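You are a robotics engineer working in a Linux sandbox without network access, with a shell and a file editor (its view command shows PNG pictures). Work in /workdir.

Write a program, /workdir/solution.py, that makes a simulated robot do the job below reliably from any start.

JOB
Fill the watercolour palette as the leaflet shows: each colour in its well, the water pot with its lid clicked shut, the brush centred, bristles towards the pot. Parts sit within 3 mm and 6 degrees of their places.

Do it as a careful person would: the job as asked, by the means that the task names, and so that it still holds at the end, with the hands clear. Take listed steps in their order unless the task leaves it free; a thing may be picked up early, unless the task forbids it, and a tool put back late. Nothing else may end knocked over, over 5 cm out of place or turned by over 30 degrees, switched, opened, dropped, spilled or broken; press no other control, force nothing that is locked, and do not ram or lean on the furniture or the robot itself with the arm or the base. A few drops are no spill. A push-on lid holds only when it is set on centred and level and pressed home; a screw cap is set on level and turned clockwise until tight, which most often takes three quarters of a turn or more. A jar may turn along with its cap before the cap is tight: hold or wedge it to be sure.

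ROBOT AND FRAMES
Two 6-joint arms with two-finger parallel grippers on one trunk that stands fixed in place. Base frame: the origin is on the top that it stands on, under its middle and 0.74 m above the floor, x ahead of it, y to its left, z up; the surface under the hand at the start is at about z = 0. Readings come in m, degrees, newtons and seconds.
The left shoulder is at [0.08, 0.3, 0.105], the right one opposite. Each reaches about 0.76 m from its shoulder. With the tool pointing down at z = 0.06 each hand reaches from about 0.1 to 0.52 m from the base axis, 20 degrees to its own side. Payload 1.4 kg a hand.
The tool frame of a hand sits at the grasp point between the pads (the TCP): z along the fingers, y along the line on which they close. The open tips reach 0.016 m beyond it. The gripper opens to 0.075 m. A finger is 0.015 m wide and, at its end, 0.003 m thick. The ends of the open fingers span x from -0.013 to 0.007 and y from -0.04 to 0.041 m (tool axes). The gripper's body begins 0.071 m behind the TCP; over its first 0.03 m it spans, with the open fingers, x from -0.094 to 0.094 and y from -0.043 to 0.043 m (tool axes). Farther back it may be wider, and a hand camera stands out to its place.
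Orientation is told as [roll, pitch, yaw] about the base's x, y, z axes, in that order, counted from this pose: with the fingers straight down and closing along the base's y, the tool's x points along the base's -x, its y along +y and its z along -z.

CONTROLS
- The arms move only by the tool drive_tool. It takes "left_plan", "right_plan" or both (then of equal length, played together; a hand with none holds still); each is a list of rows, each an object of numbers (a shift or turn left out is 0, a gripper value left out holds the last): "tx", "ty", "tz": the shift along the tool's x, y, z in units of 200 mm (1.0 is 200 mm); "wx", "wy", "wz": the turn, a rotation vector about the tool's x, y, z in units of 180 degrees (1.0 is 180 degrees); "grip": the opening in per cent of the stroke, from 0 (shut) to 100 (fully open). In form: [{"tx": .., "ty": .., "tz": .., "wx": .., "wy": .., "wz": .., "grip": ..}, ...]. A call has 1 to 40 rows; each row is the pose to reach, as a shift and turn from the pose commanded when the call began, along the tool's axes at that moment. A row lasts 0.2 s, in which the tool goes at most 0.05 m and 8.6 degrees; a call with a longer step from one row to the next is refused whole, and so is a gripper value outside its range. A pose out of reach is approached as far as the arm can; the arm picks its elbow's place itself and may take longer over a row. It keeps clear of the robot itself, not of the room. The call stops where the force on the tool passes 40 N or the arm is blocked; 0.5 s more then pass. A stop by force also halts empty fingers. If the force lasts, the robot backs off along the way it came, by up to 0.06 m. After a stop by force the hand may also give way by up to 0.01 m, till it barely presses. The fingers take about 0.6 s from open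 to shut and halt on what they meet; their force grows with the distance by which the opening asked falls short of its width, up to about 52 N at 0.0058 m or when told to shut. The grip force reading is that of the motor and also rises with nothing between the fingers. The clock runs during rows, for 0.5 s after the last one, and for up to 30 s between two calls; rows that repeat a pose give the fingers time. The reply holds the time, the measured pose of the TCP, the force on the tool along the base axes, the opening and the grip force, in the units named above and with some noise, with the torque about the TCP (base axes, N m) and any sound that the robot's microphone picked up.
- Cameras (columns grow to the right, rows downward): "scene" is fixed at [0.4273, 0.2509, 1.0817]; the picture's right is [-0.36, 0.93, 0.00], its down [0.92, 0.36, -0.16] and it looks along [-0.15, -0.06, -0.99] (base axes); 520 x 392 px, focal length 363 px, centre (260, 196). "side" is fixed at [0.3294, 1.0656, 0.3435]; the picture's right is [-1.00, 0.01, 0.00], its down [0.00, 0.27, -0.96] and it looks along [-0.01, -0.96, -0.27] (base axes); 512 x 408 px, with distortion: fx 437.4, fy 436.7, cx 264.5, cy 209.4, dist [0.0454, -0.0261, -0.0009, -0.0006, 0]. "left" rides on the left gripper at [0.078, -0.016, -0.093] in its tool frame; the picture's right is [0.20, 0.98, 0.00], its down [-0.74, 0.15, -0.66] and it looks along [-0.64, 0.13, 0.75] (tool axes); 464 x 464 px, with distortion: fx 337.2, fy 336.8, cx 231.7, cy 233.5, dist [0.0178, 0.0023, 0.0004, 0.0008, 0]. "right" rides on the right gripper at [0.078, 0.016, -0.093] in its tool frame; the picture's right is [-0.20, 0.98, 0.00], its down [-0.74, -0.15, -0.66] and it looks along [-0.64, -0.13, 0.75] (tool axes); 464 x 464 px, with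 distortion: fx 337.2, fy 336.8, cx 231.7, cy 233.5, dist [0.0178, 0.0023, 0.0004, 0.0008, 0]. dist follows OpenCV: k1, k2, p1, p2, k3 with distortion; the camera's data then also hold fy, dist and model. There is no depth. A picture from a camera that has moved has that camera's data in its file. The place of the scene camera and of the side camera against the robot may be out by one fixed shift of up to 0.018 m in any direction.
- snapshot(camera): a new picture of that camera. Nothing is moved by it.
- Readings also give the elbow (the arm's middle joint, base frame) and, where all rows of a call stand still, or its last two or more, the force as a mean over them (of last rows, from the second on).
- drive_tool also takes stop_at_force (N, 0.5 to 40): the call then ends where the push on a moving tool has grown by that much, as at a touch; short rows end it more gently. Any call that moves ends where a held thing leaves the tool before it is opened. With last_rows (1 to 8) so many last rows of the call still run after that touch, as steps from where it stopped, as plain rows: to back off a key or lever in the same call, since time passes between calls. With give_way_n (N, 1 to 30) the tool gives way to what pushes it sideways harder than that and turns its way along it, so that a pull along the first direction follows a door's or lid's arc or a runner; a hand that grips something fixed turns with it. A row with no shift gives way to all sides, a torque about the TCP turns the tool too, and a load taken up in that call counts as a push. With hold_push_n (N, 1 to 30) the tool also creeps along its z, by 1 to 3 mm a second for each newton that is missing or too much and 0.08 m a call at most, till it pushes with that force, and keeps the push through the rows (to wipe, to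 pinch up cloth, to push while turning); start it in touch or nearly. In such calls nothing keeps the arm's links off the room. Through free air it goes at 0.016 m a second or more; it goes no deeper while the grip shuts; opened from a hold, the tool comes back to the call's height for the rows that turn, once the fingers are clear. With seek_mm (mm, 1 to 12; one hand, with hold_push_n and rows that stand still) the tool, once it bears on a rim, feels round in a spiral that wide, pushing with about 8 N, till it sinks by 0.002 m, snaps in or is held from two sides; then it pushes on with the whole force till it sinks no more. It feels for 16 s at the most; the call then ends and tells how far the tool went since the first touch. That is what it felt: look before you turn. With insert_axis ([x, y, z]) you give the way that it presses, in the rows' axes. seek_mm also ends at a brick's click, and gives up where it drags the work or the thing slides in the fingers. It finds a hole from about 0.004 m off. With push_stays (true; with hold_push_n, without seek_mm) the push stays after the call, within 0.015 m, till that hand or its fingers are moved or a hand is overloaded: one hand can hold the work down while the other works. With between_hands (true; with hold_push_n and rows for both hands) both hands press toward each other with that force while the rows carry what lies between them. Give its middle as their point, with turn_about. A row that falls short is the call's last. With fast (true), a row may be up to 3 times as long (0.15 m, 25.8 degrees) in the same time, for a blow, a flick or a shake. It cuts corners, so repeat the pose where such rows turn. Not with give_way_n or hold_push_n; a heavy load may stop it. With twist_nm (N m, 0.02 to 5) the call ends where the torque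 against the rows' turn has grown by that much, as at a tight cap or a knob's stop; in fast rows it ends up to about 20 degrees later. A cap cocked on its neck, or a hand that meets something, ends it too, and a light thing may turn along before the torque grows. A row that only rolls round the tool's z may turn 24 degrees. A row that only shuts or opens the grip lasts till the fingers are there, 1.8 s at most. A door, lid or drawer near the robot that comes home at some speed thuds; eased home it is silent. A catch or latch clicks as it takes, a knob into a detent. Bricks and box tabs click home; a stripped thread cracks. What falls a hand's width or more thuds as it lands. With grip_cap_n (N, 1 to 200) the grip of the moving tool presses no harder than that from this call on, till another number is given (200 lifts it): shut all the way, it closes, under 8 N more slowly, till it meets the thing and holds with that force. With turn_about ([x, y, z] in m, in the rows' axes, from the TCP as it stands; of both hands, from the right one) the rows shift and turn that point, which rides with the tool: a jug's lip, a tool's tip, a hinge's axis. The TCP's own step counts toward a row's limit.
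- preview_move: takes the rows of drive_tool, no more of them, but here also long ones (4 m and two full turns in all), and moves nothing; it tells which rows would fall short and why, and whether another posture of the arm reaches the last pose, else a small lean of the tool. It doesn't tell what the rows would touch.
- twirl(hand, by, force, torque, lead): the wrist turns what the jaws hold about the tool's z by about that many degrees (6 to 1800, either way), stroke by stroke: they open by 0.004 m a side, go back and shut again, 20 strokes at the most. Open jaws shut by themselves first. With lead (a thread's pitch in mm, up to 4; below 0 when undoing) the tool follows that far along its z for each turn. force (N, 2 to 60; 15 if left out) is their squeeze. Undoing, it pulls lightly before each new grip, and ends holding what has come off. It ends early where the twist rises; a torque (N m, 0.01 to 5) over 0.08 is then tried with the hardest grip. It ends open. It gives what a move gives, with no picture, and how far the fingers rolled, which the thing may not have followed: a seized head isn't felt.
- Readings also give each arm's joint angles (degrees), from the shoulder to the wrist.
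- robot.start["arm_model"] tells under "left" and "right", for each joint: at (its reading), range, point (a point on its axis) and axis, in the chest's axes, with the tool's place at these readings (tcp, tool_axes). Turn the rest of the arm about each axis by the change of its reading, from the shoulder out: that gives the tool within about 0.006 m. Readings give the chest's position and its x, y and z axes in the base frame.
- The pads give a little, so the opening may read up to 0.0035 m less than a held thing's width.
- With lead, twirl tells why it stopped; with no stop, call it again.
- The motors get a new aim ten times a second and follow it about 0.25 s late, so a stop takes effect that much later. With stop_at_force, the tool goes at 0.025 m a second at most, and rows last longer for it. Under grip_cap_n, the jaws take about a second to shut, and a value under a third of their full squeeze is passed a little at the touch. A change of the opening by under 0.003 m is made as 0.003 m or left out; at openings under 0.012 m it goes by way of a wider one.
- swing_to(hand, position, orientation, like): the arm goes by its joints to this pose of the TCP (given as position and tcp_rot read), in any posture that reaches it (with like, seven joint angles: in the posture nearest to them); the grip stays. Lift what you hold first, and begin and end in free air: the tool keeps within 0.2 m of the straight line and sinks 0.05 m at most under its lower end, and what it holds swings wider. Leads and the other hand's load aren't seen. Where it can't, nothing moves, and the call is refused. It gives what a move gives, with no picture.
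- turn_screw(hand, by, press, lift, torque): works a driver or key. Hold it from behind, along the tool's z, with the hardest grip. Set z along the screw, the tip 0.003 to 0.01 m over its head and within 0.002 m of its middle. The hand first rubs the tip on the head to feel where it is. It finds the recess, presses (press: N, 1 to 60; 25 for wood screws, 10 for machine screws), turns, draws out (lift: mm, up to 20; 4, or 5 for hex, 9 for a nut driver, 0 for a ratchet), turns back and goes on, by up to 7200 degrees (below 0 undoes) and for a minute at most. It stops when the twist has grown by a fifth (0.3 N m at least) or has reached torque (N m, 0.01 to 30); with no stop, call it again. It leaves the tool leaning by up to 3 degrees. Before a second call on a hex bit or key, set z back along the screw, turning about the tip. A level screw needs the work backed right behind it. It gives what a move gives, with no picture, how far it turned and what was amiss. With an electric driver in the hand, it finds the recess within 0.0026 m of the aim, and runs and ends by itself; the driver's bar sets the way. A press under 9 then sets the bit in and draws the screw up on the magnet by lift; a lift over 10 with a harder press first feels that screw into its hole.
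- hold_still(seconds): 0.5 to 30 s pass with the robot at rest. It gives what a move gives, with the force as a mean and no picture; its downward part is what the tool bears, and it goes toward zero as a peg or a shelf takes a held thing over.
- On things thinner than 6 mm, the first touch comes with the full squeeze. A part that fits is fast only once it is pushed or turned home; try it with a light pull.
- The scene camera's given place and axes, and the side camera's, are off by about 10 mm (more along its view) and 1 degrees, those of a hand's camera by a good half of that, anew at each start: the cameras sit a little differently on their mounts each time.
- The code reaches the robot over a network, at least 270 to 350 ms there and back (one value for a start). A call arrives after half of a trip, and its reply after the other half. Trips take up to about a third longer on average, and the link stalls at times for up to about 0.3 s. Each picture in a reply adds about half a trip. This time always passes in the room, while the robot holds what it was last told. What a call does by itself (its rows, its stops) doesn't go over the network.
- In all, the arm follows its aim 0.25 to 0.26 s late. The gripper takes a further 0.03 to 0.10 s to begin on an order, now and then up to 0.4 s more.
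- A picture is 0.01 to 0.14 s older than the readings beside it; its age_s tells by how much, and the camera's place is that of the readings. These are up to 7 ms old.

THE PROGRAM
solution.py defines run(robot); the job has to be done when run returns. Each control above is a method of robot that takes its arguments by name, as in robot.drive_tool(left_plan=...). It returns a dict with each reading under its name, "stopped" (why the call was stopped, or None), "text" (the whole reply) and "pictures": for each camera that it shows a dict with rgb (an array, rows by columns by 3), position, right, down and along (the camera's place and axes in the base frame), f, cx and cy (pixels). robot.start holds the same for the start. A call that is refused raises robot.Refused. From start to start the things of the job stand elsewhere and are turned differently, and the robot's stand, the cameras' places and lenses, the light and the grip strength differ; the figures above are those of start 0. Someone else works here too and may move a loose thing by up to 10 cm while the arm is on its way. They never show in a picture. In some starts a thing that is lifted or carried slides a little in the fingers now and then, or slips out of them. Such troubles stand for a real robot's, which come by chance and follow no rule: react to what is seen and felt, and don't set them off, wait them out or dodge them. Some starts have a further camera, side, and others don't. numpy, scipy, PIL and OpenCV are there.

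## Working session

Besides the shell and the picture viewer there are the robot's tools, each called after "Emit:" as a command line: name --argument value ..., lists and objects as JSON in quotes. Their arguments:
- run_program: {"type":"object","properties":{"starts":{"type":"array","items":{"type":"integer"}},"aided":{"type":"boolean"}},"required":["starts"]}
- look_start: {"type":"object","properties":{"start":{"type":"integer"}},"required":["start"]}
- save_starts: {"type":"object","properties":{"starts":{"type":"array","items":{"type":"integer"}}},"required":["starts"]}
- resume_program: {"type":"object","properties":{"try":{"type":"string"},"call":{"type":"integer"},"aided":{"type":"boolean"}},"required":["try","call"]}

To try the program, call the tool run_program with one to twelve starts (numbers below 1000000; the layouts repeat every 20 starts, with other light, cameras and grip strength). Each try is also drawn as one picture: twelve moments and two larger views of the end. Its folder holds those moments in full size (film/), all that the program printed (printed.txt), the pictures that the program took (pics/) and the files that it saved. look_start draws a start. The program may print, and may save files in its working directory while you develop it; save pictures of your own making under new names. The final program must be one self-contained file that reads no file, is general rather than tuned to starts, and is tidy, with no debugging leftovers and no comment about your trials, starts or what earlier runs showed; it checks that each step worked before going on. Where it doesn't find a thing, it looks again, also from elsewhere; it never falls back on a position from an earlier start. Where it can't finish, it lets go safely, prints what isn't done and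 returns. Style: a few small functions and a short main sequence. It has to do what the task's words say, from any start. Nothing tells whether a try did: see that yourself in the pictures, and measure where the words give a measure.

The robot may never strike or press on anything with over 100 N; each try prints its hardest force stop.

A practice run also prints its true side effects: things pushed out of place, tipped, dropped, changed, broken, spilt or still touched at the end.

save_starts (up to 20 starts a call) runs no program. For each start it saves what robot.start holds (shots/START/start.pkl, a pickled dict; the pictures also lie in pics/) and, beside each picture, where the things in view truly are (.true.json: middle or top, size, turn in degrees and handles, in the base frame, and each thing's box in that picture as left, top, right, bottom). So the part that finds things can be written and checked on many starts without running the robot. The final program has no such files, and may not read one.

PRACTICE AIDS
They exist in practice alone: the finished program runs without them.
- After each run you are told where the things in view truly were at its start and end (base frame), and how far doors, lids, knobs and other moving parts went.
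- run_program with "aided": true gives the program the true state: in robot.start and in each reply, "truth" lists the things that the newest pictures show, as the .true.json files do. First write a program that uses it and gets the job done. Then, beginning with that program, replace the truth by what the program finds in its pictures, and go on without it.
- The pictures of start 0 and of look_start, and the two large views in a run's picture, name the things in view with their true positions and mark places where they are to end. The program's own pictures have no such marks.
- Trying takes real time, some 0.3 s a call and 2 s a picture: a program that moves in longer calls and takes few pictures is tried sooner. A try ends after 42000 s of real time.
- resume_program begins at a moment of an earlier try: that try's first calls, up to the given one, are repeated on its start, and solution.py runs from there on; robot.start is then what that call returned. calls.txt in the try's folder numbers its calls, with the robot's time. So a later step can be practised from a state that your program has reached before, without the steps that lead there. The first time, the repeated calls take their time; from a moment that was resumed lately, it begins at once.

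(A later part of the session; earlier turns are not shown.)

View /workdir/tmp/b.png

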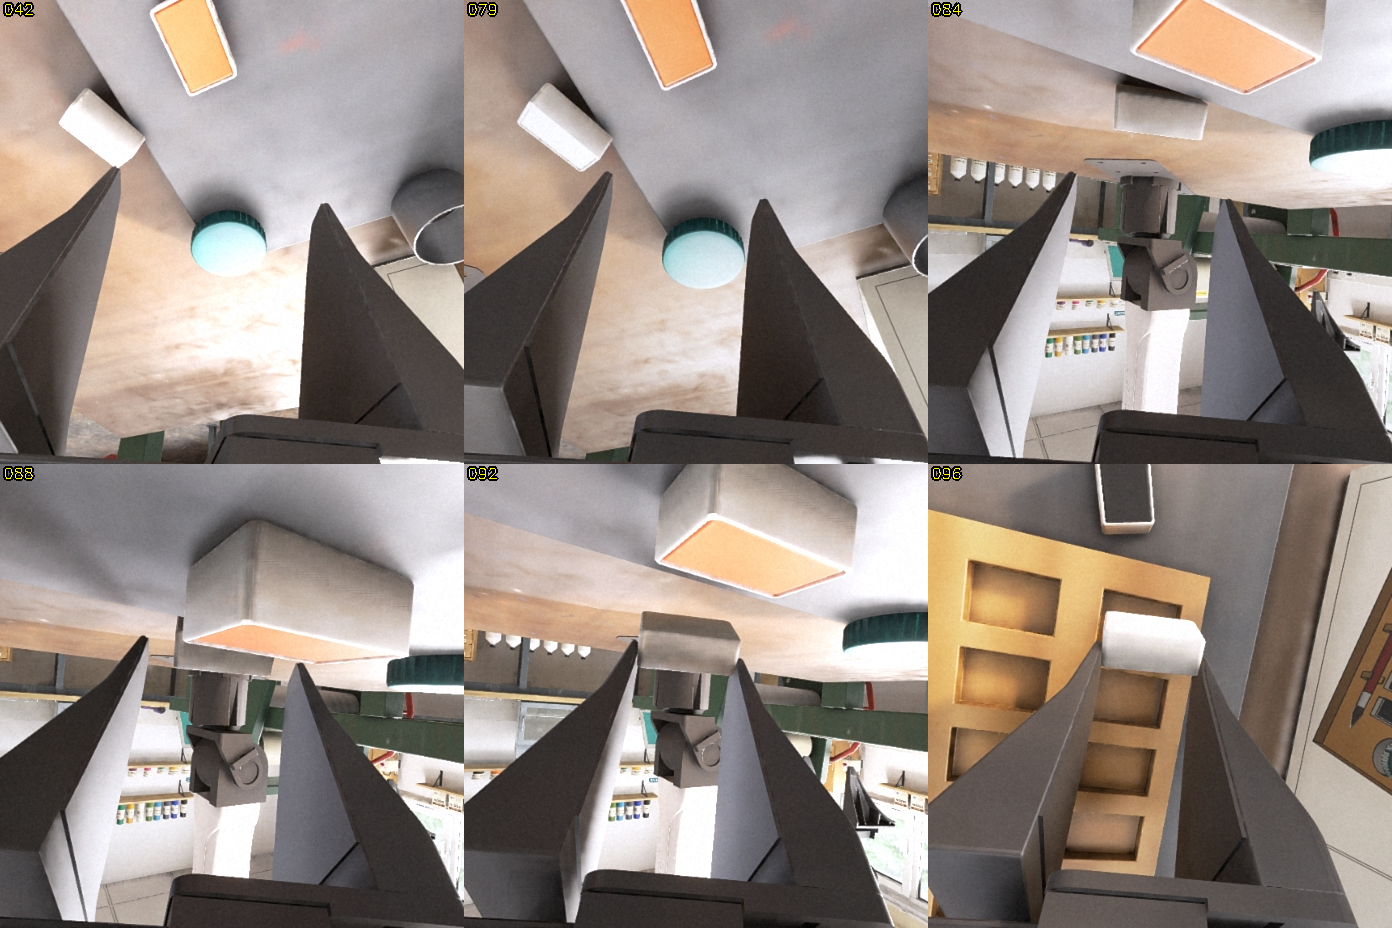

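View /workdir/tmp/a.png

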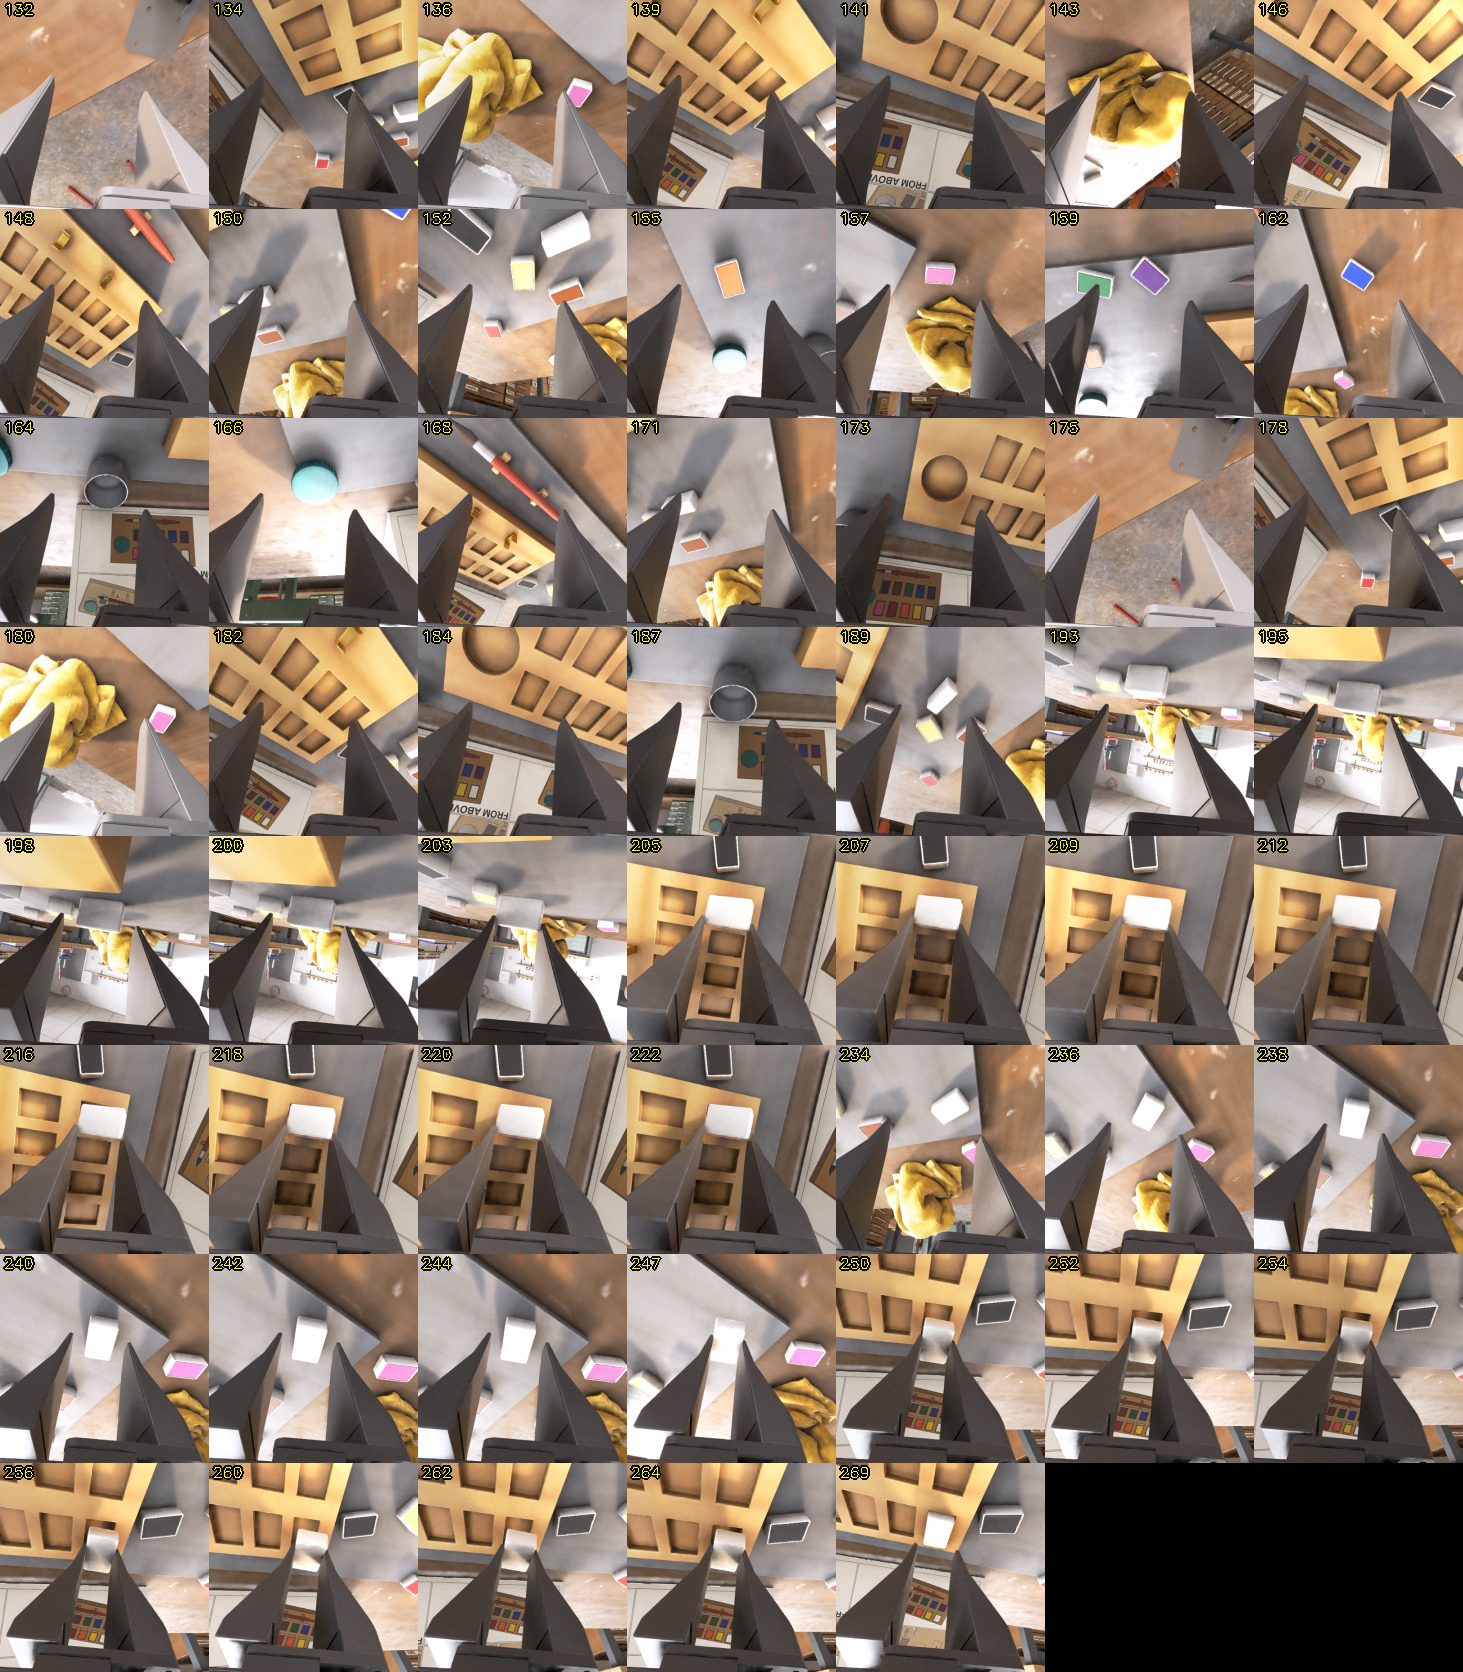

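```bash
cd /workdir && cat build.sh && wc -l src/* && cat src/a_geometry.py src/b_shapes.py src/c_vision.py
```

```text
#!/bin/bash
cd /workdir
if [ $# -gt 0 ]; then cat src/[a-y]_*.py "$@" > solution.py; else cat src/[a-y]_*.py | grep -v '# dev$' > solution.py; fi
python3 -c "import ast;ast.parse(open('/workdir/solution.py').read())"
  126 src/a_geometry.py
   91 src/b_shapes.py
  128 src/c_vision.py
  198 src/d_arm.py
  238 src/e_world.py
   95 src/f_clear.py
   33 src/g_calibrate.py
  124 src/h_bench.py
  212 src/i_survey.py
  137 src/j_plan.py
  246 src/k_handle.py
 1628 total
"""Fill the watercolour palette: ten pans, the water pot, its lid and the brush.

The fixed camera finds the large things and tells where parts may lie. The left hand's camera tells
the parts apart and guides every grasp and every insertion, by fitting their outlines to its pictures.
The right arm only moves out of the way. Sizes are in metres and radians unless they say otherwise.
"""
import functools
import heapq
import itertools

import cv2
import numpy as np
from numpy.lib.stride_tricks import sliding_window_view
from numpy.linalg import inv, norm
from scipy.optimize import least_squares, linear_sum_assignment
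from scipy.spatial import ConvexHull
from scipy.spatial.transform import Rotation

MM, DEG = 0.001, np.pi / 180
X, Y, Z = AXES = np.eye(3)
DOWN = np.diag([-1.0, 1.0, -1.0])


class Trouble(Exception):
    """A step did not work out."""


# ---------------------------------------------------------------- geometry

def turn(vector):
    return cv2.Rodrigues(np.array(vector, float))[0]


def turn_vector(R):
    return Rotation.from_matrix(R).as_rotvec()


def pose(R=np.eye(3), p=(0, 0, 0)):
    T = np.eye(4)
    T[:3, :3], T[:3, 3] = R, p
    return T


def shift(p):
    return pose(p=p)


def nudge(step):
    """The pose of a shift and a rotation vector."""
    return pose(turn(step[3:]), step[:3])


def about(point, vector):
    """The motion that turns about a point."""
    R = turn(vector)
    return pose(R, point - R @ point)


def between(A, B):
    """Shift and rotation vector from pose A to pose B, in A's axes."""
    D = inv(A) @ B
    return np.r_[D[:3, 3], turn_vector(D[:3, :3])]


def apart(A, B):
    """The angle between the attitudes of two poses."""
    return np.arccos(np.clip((np.sum(A[:3, :3] * B[:3, :3]) - 1) / 2, -1, 1))


def apply(T, points):
    return points @ T[:3, :3].T + T[:3, 3]


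def unit(v):
    return v / (norm(v, axis=-1, keepdims=True) + 1e-12)


def angle(a, b, axis):
    """The angle from a to b about the axis."""
    return np.arctan2(np.cross(a, b) @ axis, a @ b - (a @ axis) * (b @ axis))


def heading(v):
    return np.arctan2(v[1], v[0])


def level(p, yaw):
    return pose(turn(yaw * Z), p)


def grid(*axes):
    return np.array(list(itertools.product(*axes)), float)


def box(size, centre=(0, 0, 0)):
    return (grid(*[(-0.5, 0.5)] * 3) * size + centre) * MM


def ring(count):
    a = np.arange(count) * 2 * np.pi / count
    return np.c_[np.cos(a), np.sin(a), 0 * a]


def drum(radius, low, high):
    return np.vstack([ring(16) * radius + z * Z for z in (low, high)]) * MM


class Solid:
    """The convex hull of some points."""

    def __init__(self, points):
        self.planes = np.unique(ConvexHull(points).equations.round(6), axis=0)
        self.centre = points.mean(0)
        self.radius = norm(points - self.centre, axis=1).max()

    def distance(self, points):
        return (points @ self.planes[:, :3].T + self.planes[:, 3]).max(-1)

    def hides(self, points, eye, margin):
        """Which of the points lie behind the solid, grown by the margin."""
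        rays = points - eye
        rate = rays @ self.planes[:, :3].T
        reach = (margin - self.planes[:, :3] @ eye - self.planes[:, 3]) / np.where(rate == 0, 1e-12, rate)
        enter = np.where(rate < 0, reach, 0).max(1)
        leave = np.where(rate >= 0, reach, np.inf).min(1)
        return enter < np.minimum(leave, 1 - 4 * MM / norm(rays, axis=1))


# ---------------------------------------------------------------- shapes (sizes in mm)
# An outline has a row for each sample of an edge: its place, its direction, the way across
# it, and 1 where the picture gets lighter that way or 0 where it may change either way.

def edge(a, b, across, count, lighter=1, trim=0.12):
    a, b = np.array(a) * MM, np.array(b) * MM
    along = np.linspace(trim, 1 - trim, count)[:, None]
    return np.c_[a + along * (b - a), np.tile(np.r_[unit(b - a), across, lighter], (count, 1))]


def frame(centre, width, length, counts, way=1, lighter=1, trim=0.12):
    """A level rectangle, crossed outwards (way 1) or inwards (-1)."""
    c, u, v = np.array(centre), X * width / 2, Y * length / 2
    return np.vstack([part for s in (-1, 1) for part in (
        edge(c + s * v - u, c + s * v + u, s * way * Y, counts[0], lighter, trim),
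        edge(c + s * u - v, c + s * u + v, s * way * X, counts[1], lighter, trim))])


def circle(centre, radius, count, way=1, lighter=1):
    out = ring(count)
    return np.c_[(centre + radius * out) * MM, np.cross(Z, out), way * out, np.full(count, lighter)]


def limb(a, b, radii, eye, count, lighter=1):
    """The two sides of a cone from a to b as seen from the eye, crossed inwards."""
    a, b = np.array(a, float), np.array(b, float)
    side = unit(np.cross(b - a, eye / MM - a))
    return [edge(a + s * radii[0] * side, b + s * radii[1] * side, -s * side, count, lighter) for s in (-1, 1)]


def band(x, radius, eye, across, lighter):
    """The visible part of a ring round the x axis."""
    facing = unit(eye * [0, 1, 1])
    out = np.array([turn(a * X) @ facing for a in np.linspace(-0.8, 0.8, 5)])
    return np.c_[(x * X + radius * out) * MM, np.cross(X, out), np.tile(np.r_[across, lighter], (5, 1))]


# The paints in the order of their wells, which lie in two rows in the palette's frame.
PAINTS = dict(white=(235, 235, 235), yellow=(235, 228, 126), orange=(239, 182, 122), red=(220, 83, 80),
              pink=(230, 154, 200), purple=(152, 102, 193), blue=(79, 102, 210), green=(95, 169, 117),
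              brown=(172, 116, 79), black=(79, 78, 76))
BOARD_TOP, PALETTE_TOP, POT_TOP = 9 * MM, 29 * MM, 53 * MM
WELLS = [np.array([-96.5 + 36 * column, y, 0]) for y in (45, -11) for column in range(5)]
POT_WELL = np.array([92.2, 20, 0])
PAN_SIZE = np.array([24, 36, 14])


def tub_outline(eye):
    """The edges of a pan that stand against the background."""
    eye, half, parts = eye / MM, PAN_SIZE / 2 - [0.1, 0.1, 0.3], []
    for i, j, k in ((0, 1, 2), (0, 2, 1), (1, 2, 0)):
        for si, sj in itertools.product((-1, 1), repeat=2):
            if (si * eye[i] > half[i]) != (sj * eye[j] > half[j]):
                corner, along = half * (si * AXES[i] + sj * AXES[j]), half * AXES[k]
                side = unit(np.cross(along, eye - corner))
                parts.append(edge(corner - along, corner + along, -side * np.sign(side @ corner), (7, 10, 4)[k]))
    return np.vstack(parts)


def drum_outline(eye, radius, half, lighter):
    """The end that faces the eye, the visible arc of the other end, and the sides."""
    up = 1 if eye[2] > 0 else -1
    far = circle(-up * half * Z, radius, 36, -1, 0)
    far = far[np.sum((eye - far[:, :3]) * far[:, 6:9], 1) < -0.2 * norm(eye)]
    return [circle(up * half * Z, radius, 36, -1, lighter), far] + limb(-half * Z, half * Z, (radius,) * 2, eye, 3, 0)


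def finger_outline(opening):
    parts = []
    for side in (-1, 1):
        inner, outer, heel, root, knee, hip = (FINGER + Y * opening / MM / 2) * [1, side, 1]
        parts += [edge(heel, root, -side * Y, 14), edge(inner, heel, -side * Y, 4, trim=0.2),
                  edge(outer, knee, side * Y, 8), edge(knee, hip, side * Y, 8), edge(inner, outer, Z, 2, trim=0.4)]
    return np.vstack(parts)


# A shut finger in the tool's frame: the corners that its camera sees, and two convex pieces that hold it.
FINGER = np.array([[5.6, 0.9, 16.7], [7.1, 3.2, 15.7], [-7, 0.3, 14.2],
                   [-52.2, 3.1, -36.5], [6.9, 8.3, -11.8], [7, 21.6, -43.7]])
FINGER_PIECES = (
    [(x, y, z) for z, xs, ys in ((16, (7, -6), (0, 3)), (-12, (7, -31), (0, 8.5))) for x in xs for y in ys],
    [(x, y, z) for z, xs, ys in ((-12, (7, -31), (0, 8.5)), (-68, (9, -88), (0, 32))) for x in xs for y in ys])


def hand_hulls(opening):
    """Corners of the fingers and of the gripper's rail, in the tool's frame."""
    finger = [np.array(piece) * MM + Y * opening / 2 for piece in FINGER_PIECES]
    rail = box((108, 100 + opening / MM / 2, 26), (-42, 0, -78))
    return [piece * [1, side, 1] for piece in finger for side in (-1, 1)] + [rail]


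# ---------------------------------------------------------------- fitting outlines to pictures

TONES = dict(grey=lambda rgb: rgb.mean(-1), white=lambda rgb: rgb.min(-1), red=lambda rgb: rgb[..., 0] - rgb[..., 1])


class Picture:
    """A picture, the pose of its camera and the solids that block its view."""

    def __init__(self, data):
        self.rgb = cv2.GaussianBlur(data['rgb'].astype(np.float32), (0, 0), 0.7)
        self.focal = np.array([data['f'], data.get('fy', data['f'])])
        self.centre = np.array([data['cx'], data['cy']])
        self.distortion = data.get('dist', np.zeros(5))
        axes = Rotation.from_matrix(np.array([data['right'], data['down'], data['along']]).T)
        self.pose = pose(axes.as_matrix(), data['position'])
        self.hand, self.blockers = [], []

    @property
    def eye(self):
        return self.pose[:3, 3]

    def pixels(self, points):
        local = (points - self.eye) @ self.pose[:3, :3]
        x, y = np.moveaxis(local[..., :2] / np.maximum(local[..., 2:], 0.01), -1, 0)
        k1, k2, p1, p2, k3 = self.distortion
        r = np.minimum(x * x + y * y, 2)
        gain = 1 + r * (k1 + r * (k2 + r * k3))
        return self.centre + self.focal * np.stack([x * gain + 2 * p1 * x * y + p2 * (r + 2 * x * x),
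                                                    y * gain + 2 * p2 * x * y + p1 * (r + 2 * y * y)], -1)

    def sample(self, pixels):
        flat = pixels.reshape(len(pixels), -1, 2).astype(np.float32)
        values = cv2.remap(self.rgb, flat, None, cv2.INTER_CUBIC, borderMode=cv2.BORDER_REPLICATE)
        return values.reshape(pixels.shape[:-1] + (3,))

    def colour(self, points):
        return np.median(self.sample(self.pixels(points)), 0)

    def shows(self, points):
        pixels = self.pixels(points)
        seen = ((pixels > 3) & (pixels < np.array(self.rgb.shape[1::-1]) - 4)).all(1)
        for solid in self.hand + self.blockers:
            seen &= ~solid.hides(points, self.eye, MM)
        return seen

    def trace(self, outline, T):
        """An outline's rows at a pose, their pixels, and the normals to the edges there."""
        rows = outline(apply(inv(T), self.eye))
        steps = 1e-4 * np.array([0 * rows[:, :3], rows[:, 3:6], rows[:, 6:9]])
        at, ahead, aside = self.pixels(apply(T, rows[:, :3] + steps))
        normals = unit(ahead - at)[:, ::-1] * [1, -1]
        return rows, at, normals * np.where(np.sum(normals * (aside - at), 1) < 0, -1, 1)[:, None]

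    def edges_near(self, at, normals, lighter, tone, reach):
        """How far along each normal the best edge lies, and its contrast."""
        steps = np.arange(-reach - 1, reach + 1.1, 0.5)
        spread = np.linspace(-1.5, 1.5, 4)[:, None, None] * normals[:, ::-1] * [1, -1]
        lines = at[:, None, None] + steps[:, None, None] * normals[:, None, None] + spread.swapaxes(0, 1)[:, None]
        profile = self.sample(lines).mean(2)
        toned = TONES[tone](profile)
        slope = np.where(lighter[:, None] > 0, toned[:, 2:] - toned[:, :-2],
                         norm(profile[:, 2:] - profile[:, :-2], axis=2) / 1.7)
        before, here, after, steps = slope[:, :-2], slope[:, 1:-1], slope[:, 2:], steps[2:-2]
        peaks = np.where((here >= before) & (here >= after), np.maximum(here, 0), 0)
        best = np.arange(len(at)), np.argmax(np.sqrt(peaks) * np.exp(-(steps / reach) ** 2), 1)
        fine = 0.25 * (before - after)[best] / np.minimum((before - 2 * here + after)[best], -1e-6)
        return steps[best[1]] + np.clip(fine, -0.5, 0.5), peaks[best]

    def fit(self, thing, prior, spread, axes=AXES, reaches=(6, 4, 3, 2, 2)):
        """The pose near the prior that lays a thing's outline on the picture's edges, and how well it does.

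        The spread tells how far the prior may be out along and about the axes, in mm and degrees.
        """
        scaled = np.kron(np.eye(2), prior[:3, :3].T @ axes) / (np.array(spread) * np.repeat([MM, DEG], 3))
        T, stiffness = prior, scaled @ scaled.T + np.diag(np.r_[0, 0, 0, 1e8 * thing.spindle])
        for reach in reaches:
            rows, at, normals = self.trace(thing.outline, T)
            seen = self.shows(apply(T, rows[:, :3]))
            if seen.sum() < 12:
                return T, 0.0
            rows, at, normals = rows[seen], at[seen], normals[seen]
            offsets, contrast = self.edges_near(at, normals, rows[:, 9], thing.tone, reach)
            trust = contrast / (contrast + 3) * (contrast > 1.5)
            moves = np.array([np.tile(a, (len(rows), 1)) for a in AXES] + [np.cross(a, rows[:, :3]) for a in AXES])
            slopes = np.sum((self.pixels(apply(T, rows[:, :3] + 1e-5 * moves)) - at) * normals, 2).T / 1e-5
            step, off_prior = np.zeros(6), between(prior, T)
            for _ in range(4):
                weighted = slopes.T * trust / (1 + ((slopes @ step - offsets) / (0.25 * reach)) ** 2) / 0.6 ** 2
                step = np.linalg.solve(weighted @ slopes + stiffness, weighted @ offsets - stiffness @ off_prior)
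            T = T @ nudge(step)
        return T, np.mean(trust * np.exp(-((slopes @ step - offsets) / 0.8) ** 2))

    @functools.lru_cache(maxsize=4)
    def edge_maps(self, tone):
        """At half the size: how clearly the picture changes, and how clearly it gets lighter, in each of 16 ways."""
        small = cv2.resize(cv2.GaussianBlur(self.rgb, (0, 0), 1.1), None, fx=0.5, fy=0.5)
        ways = ring(16)[:, :2].astype(np.float32)
        slope = np.stack(np.gradient(TONES[tone](small))[::-1], -1)
        rising = np.maximum(slope @ ways.T / (norm(slope, axis=-1, keepdims=True) + 2), 0) ** 4
        slope = np.stack(np.gradient(small, axis=(1, 0)), -1)
        either = (norm(slope @ ways.T, axis=2) / (norm(slope, axis=(2, 3))[..., None] + 4)) ** 4
        return np.moveaxis(np.dstack([either, rising]), -1, 0).copy()

    def slide(self, thing, guesses, radius):
        """Slide each guessed pose of a thing over the picture by up to a radius; gives (score, pose), best first."""
        span = int(radius * self.focal[0] / norm(guesses[0][:3, 3] - self.eye) / 2) + 1
        maps = np.pad(self.edge_maps(thing.tone), ((0, 0), (span, span), (span, span)))
        windows, found = sliding_window_view(maps, (2 * span + 1,) * 2, (1, 2)), []
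        for T in guesses:
            rows, at, normals = self.trace(thing.outline, T)
            seen = self.shows(apply(T, rows[:, :3]))
            if seen.sum() < 12:
                continue
            column, line = ((at[seen] + 0.5) / 2).astype(int).T
            way = np.round(heading(normals[seen].T) * 8 / np.pi).astype(int) % 16 + 16 * rows[seen, 9].astype(int)
            scores = windows[way, line, column].sum(0) / (seen.sum() + 8)
            dv, du = np.array(np.unravel_index(scores.argmax(), scores.shape)) - span
            depth = (T[:3, 3] - self.eye) @ self.pose[:3, 2]
            found.append((scores.max(), shift(self.pose[:3, :2] @ ([du, dv] / self.focal) * 2 * depth) @ T))
        return sorted(found, key=lambda item: -item[0])

    def search(self, thing, guesses, radius, spread, axes=AXES, tries=4):
        """The best fit from guesses that may be out by the radius, and its score."""
        best = self.slide(thing, guesses, radius)[:tries]
        fits = [self.fit(thing, T, spread, axes, (5, 4, 3, 2, 2)) for _, T in best]
        return max(fits, key=lambda fit: fit[1], default=(guesses[0], 0.0))
```

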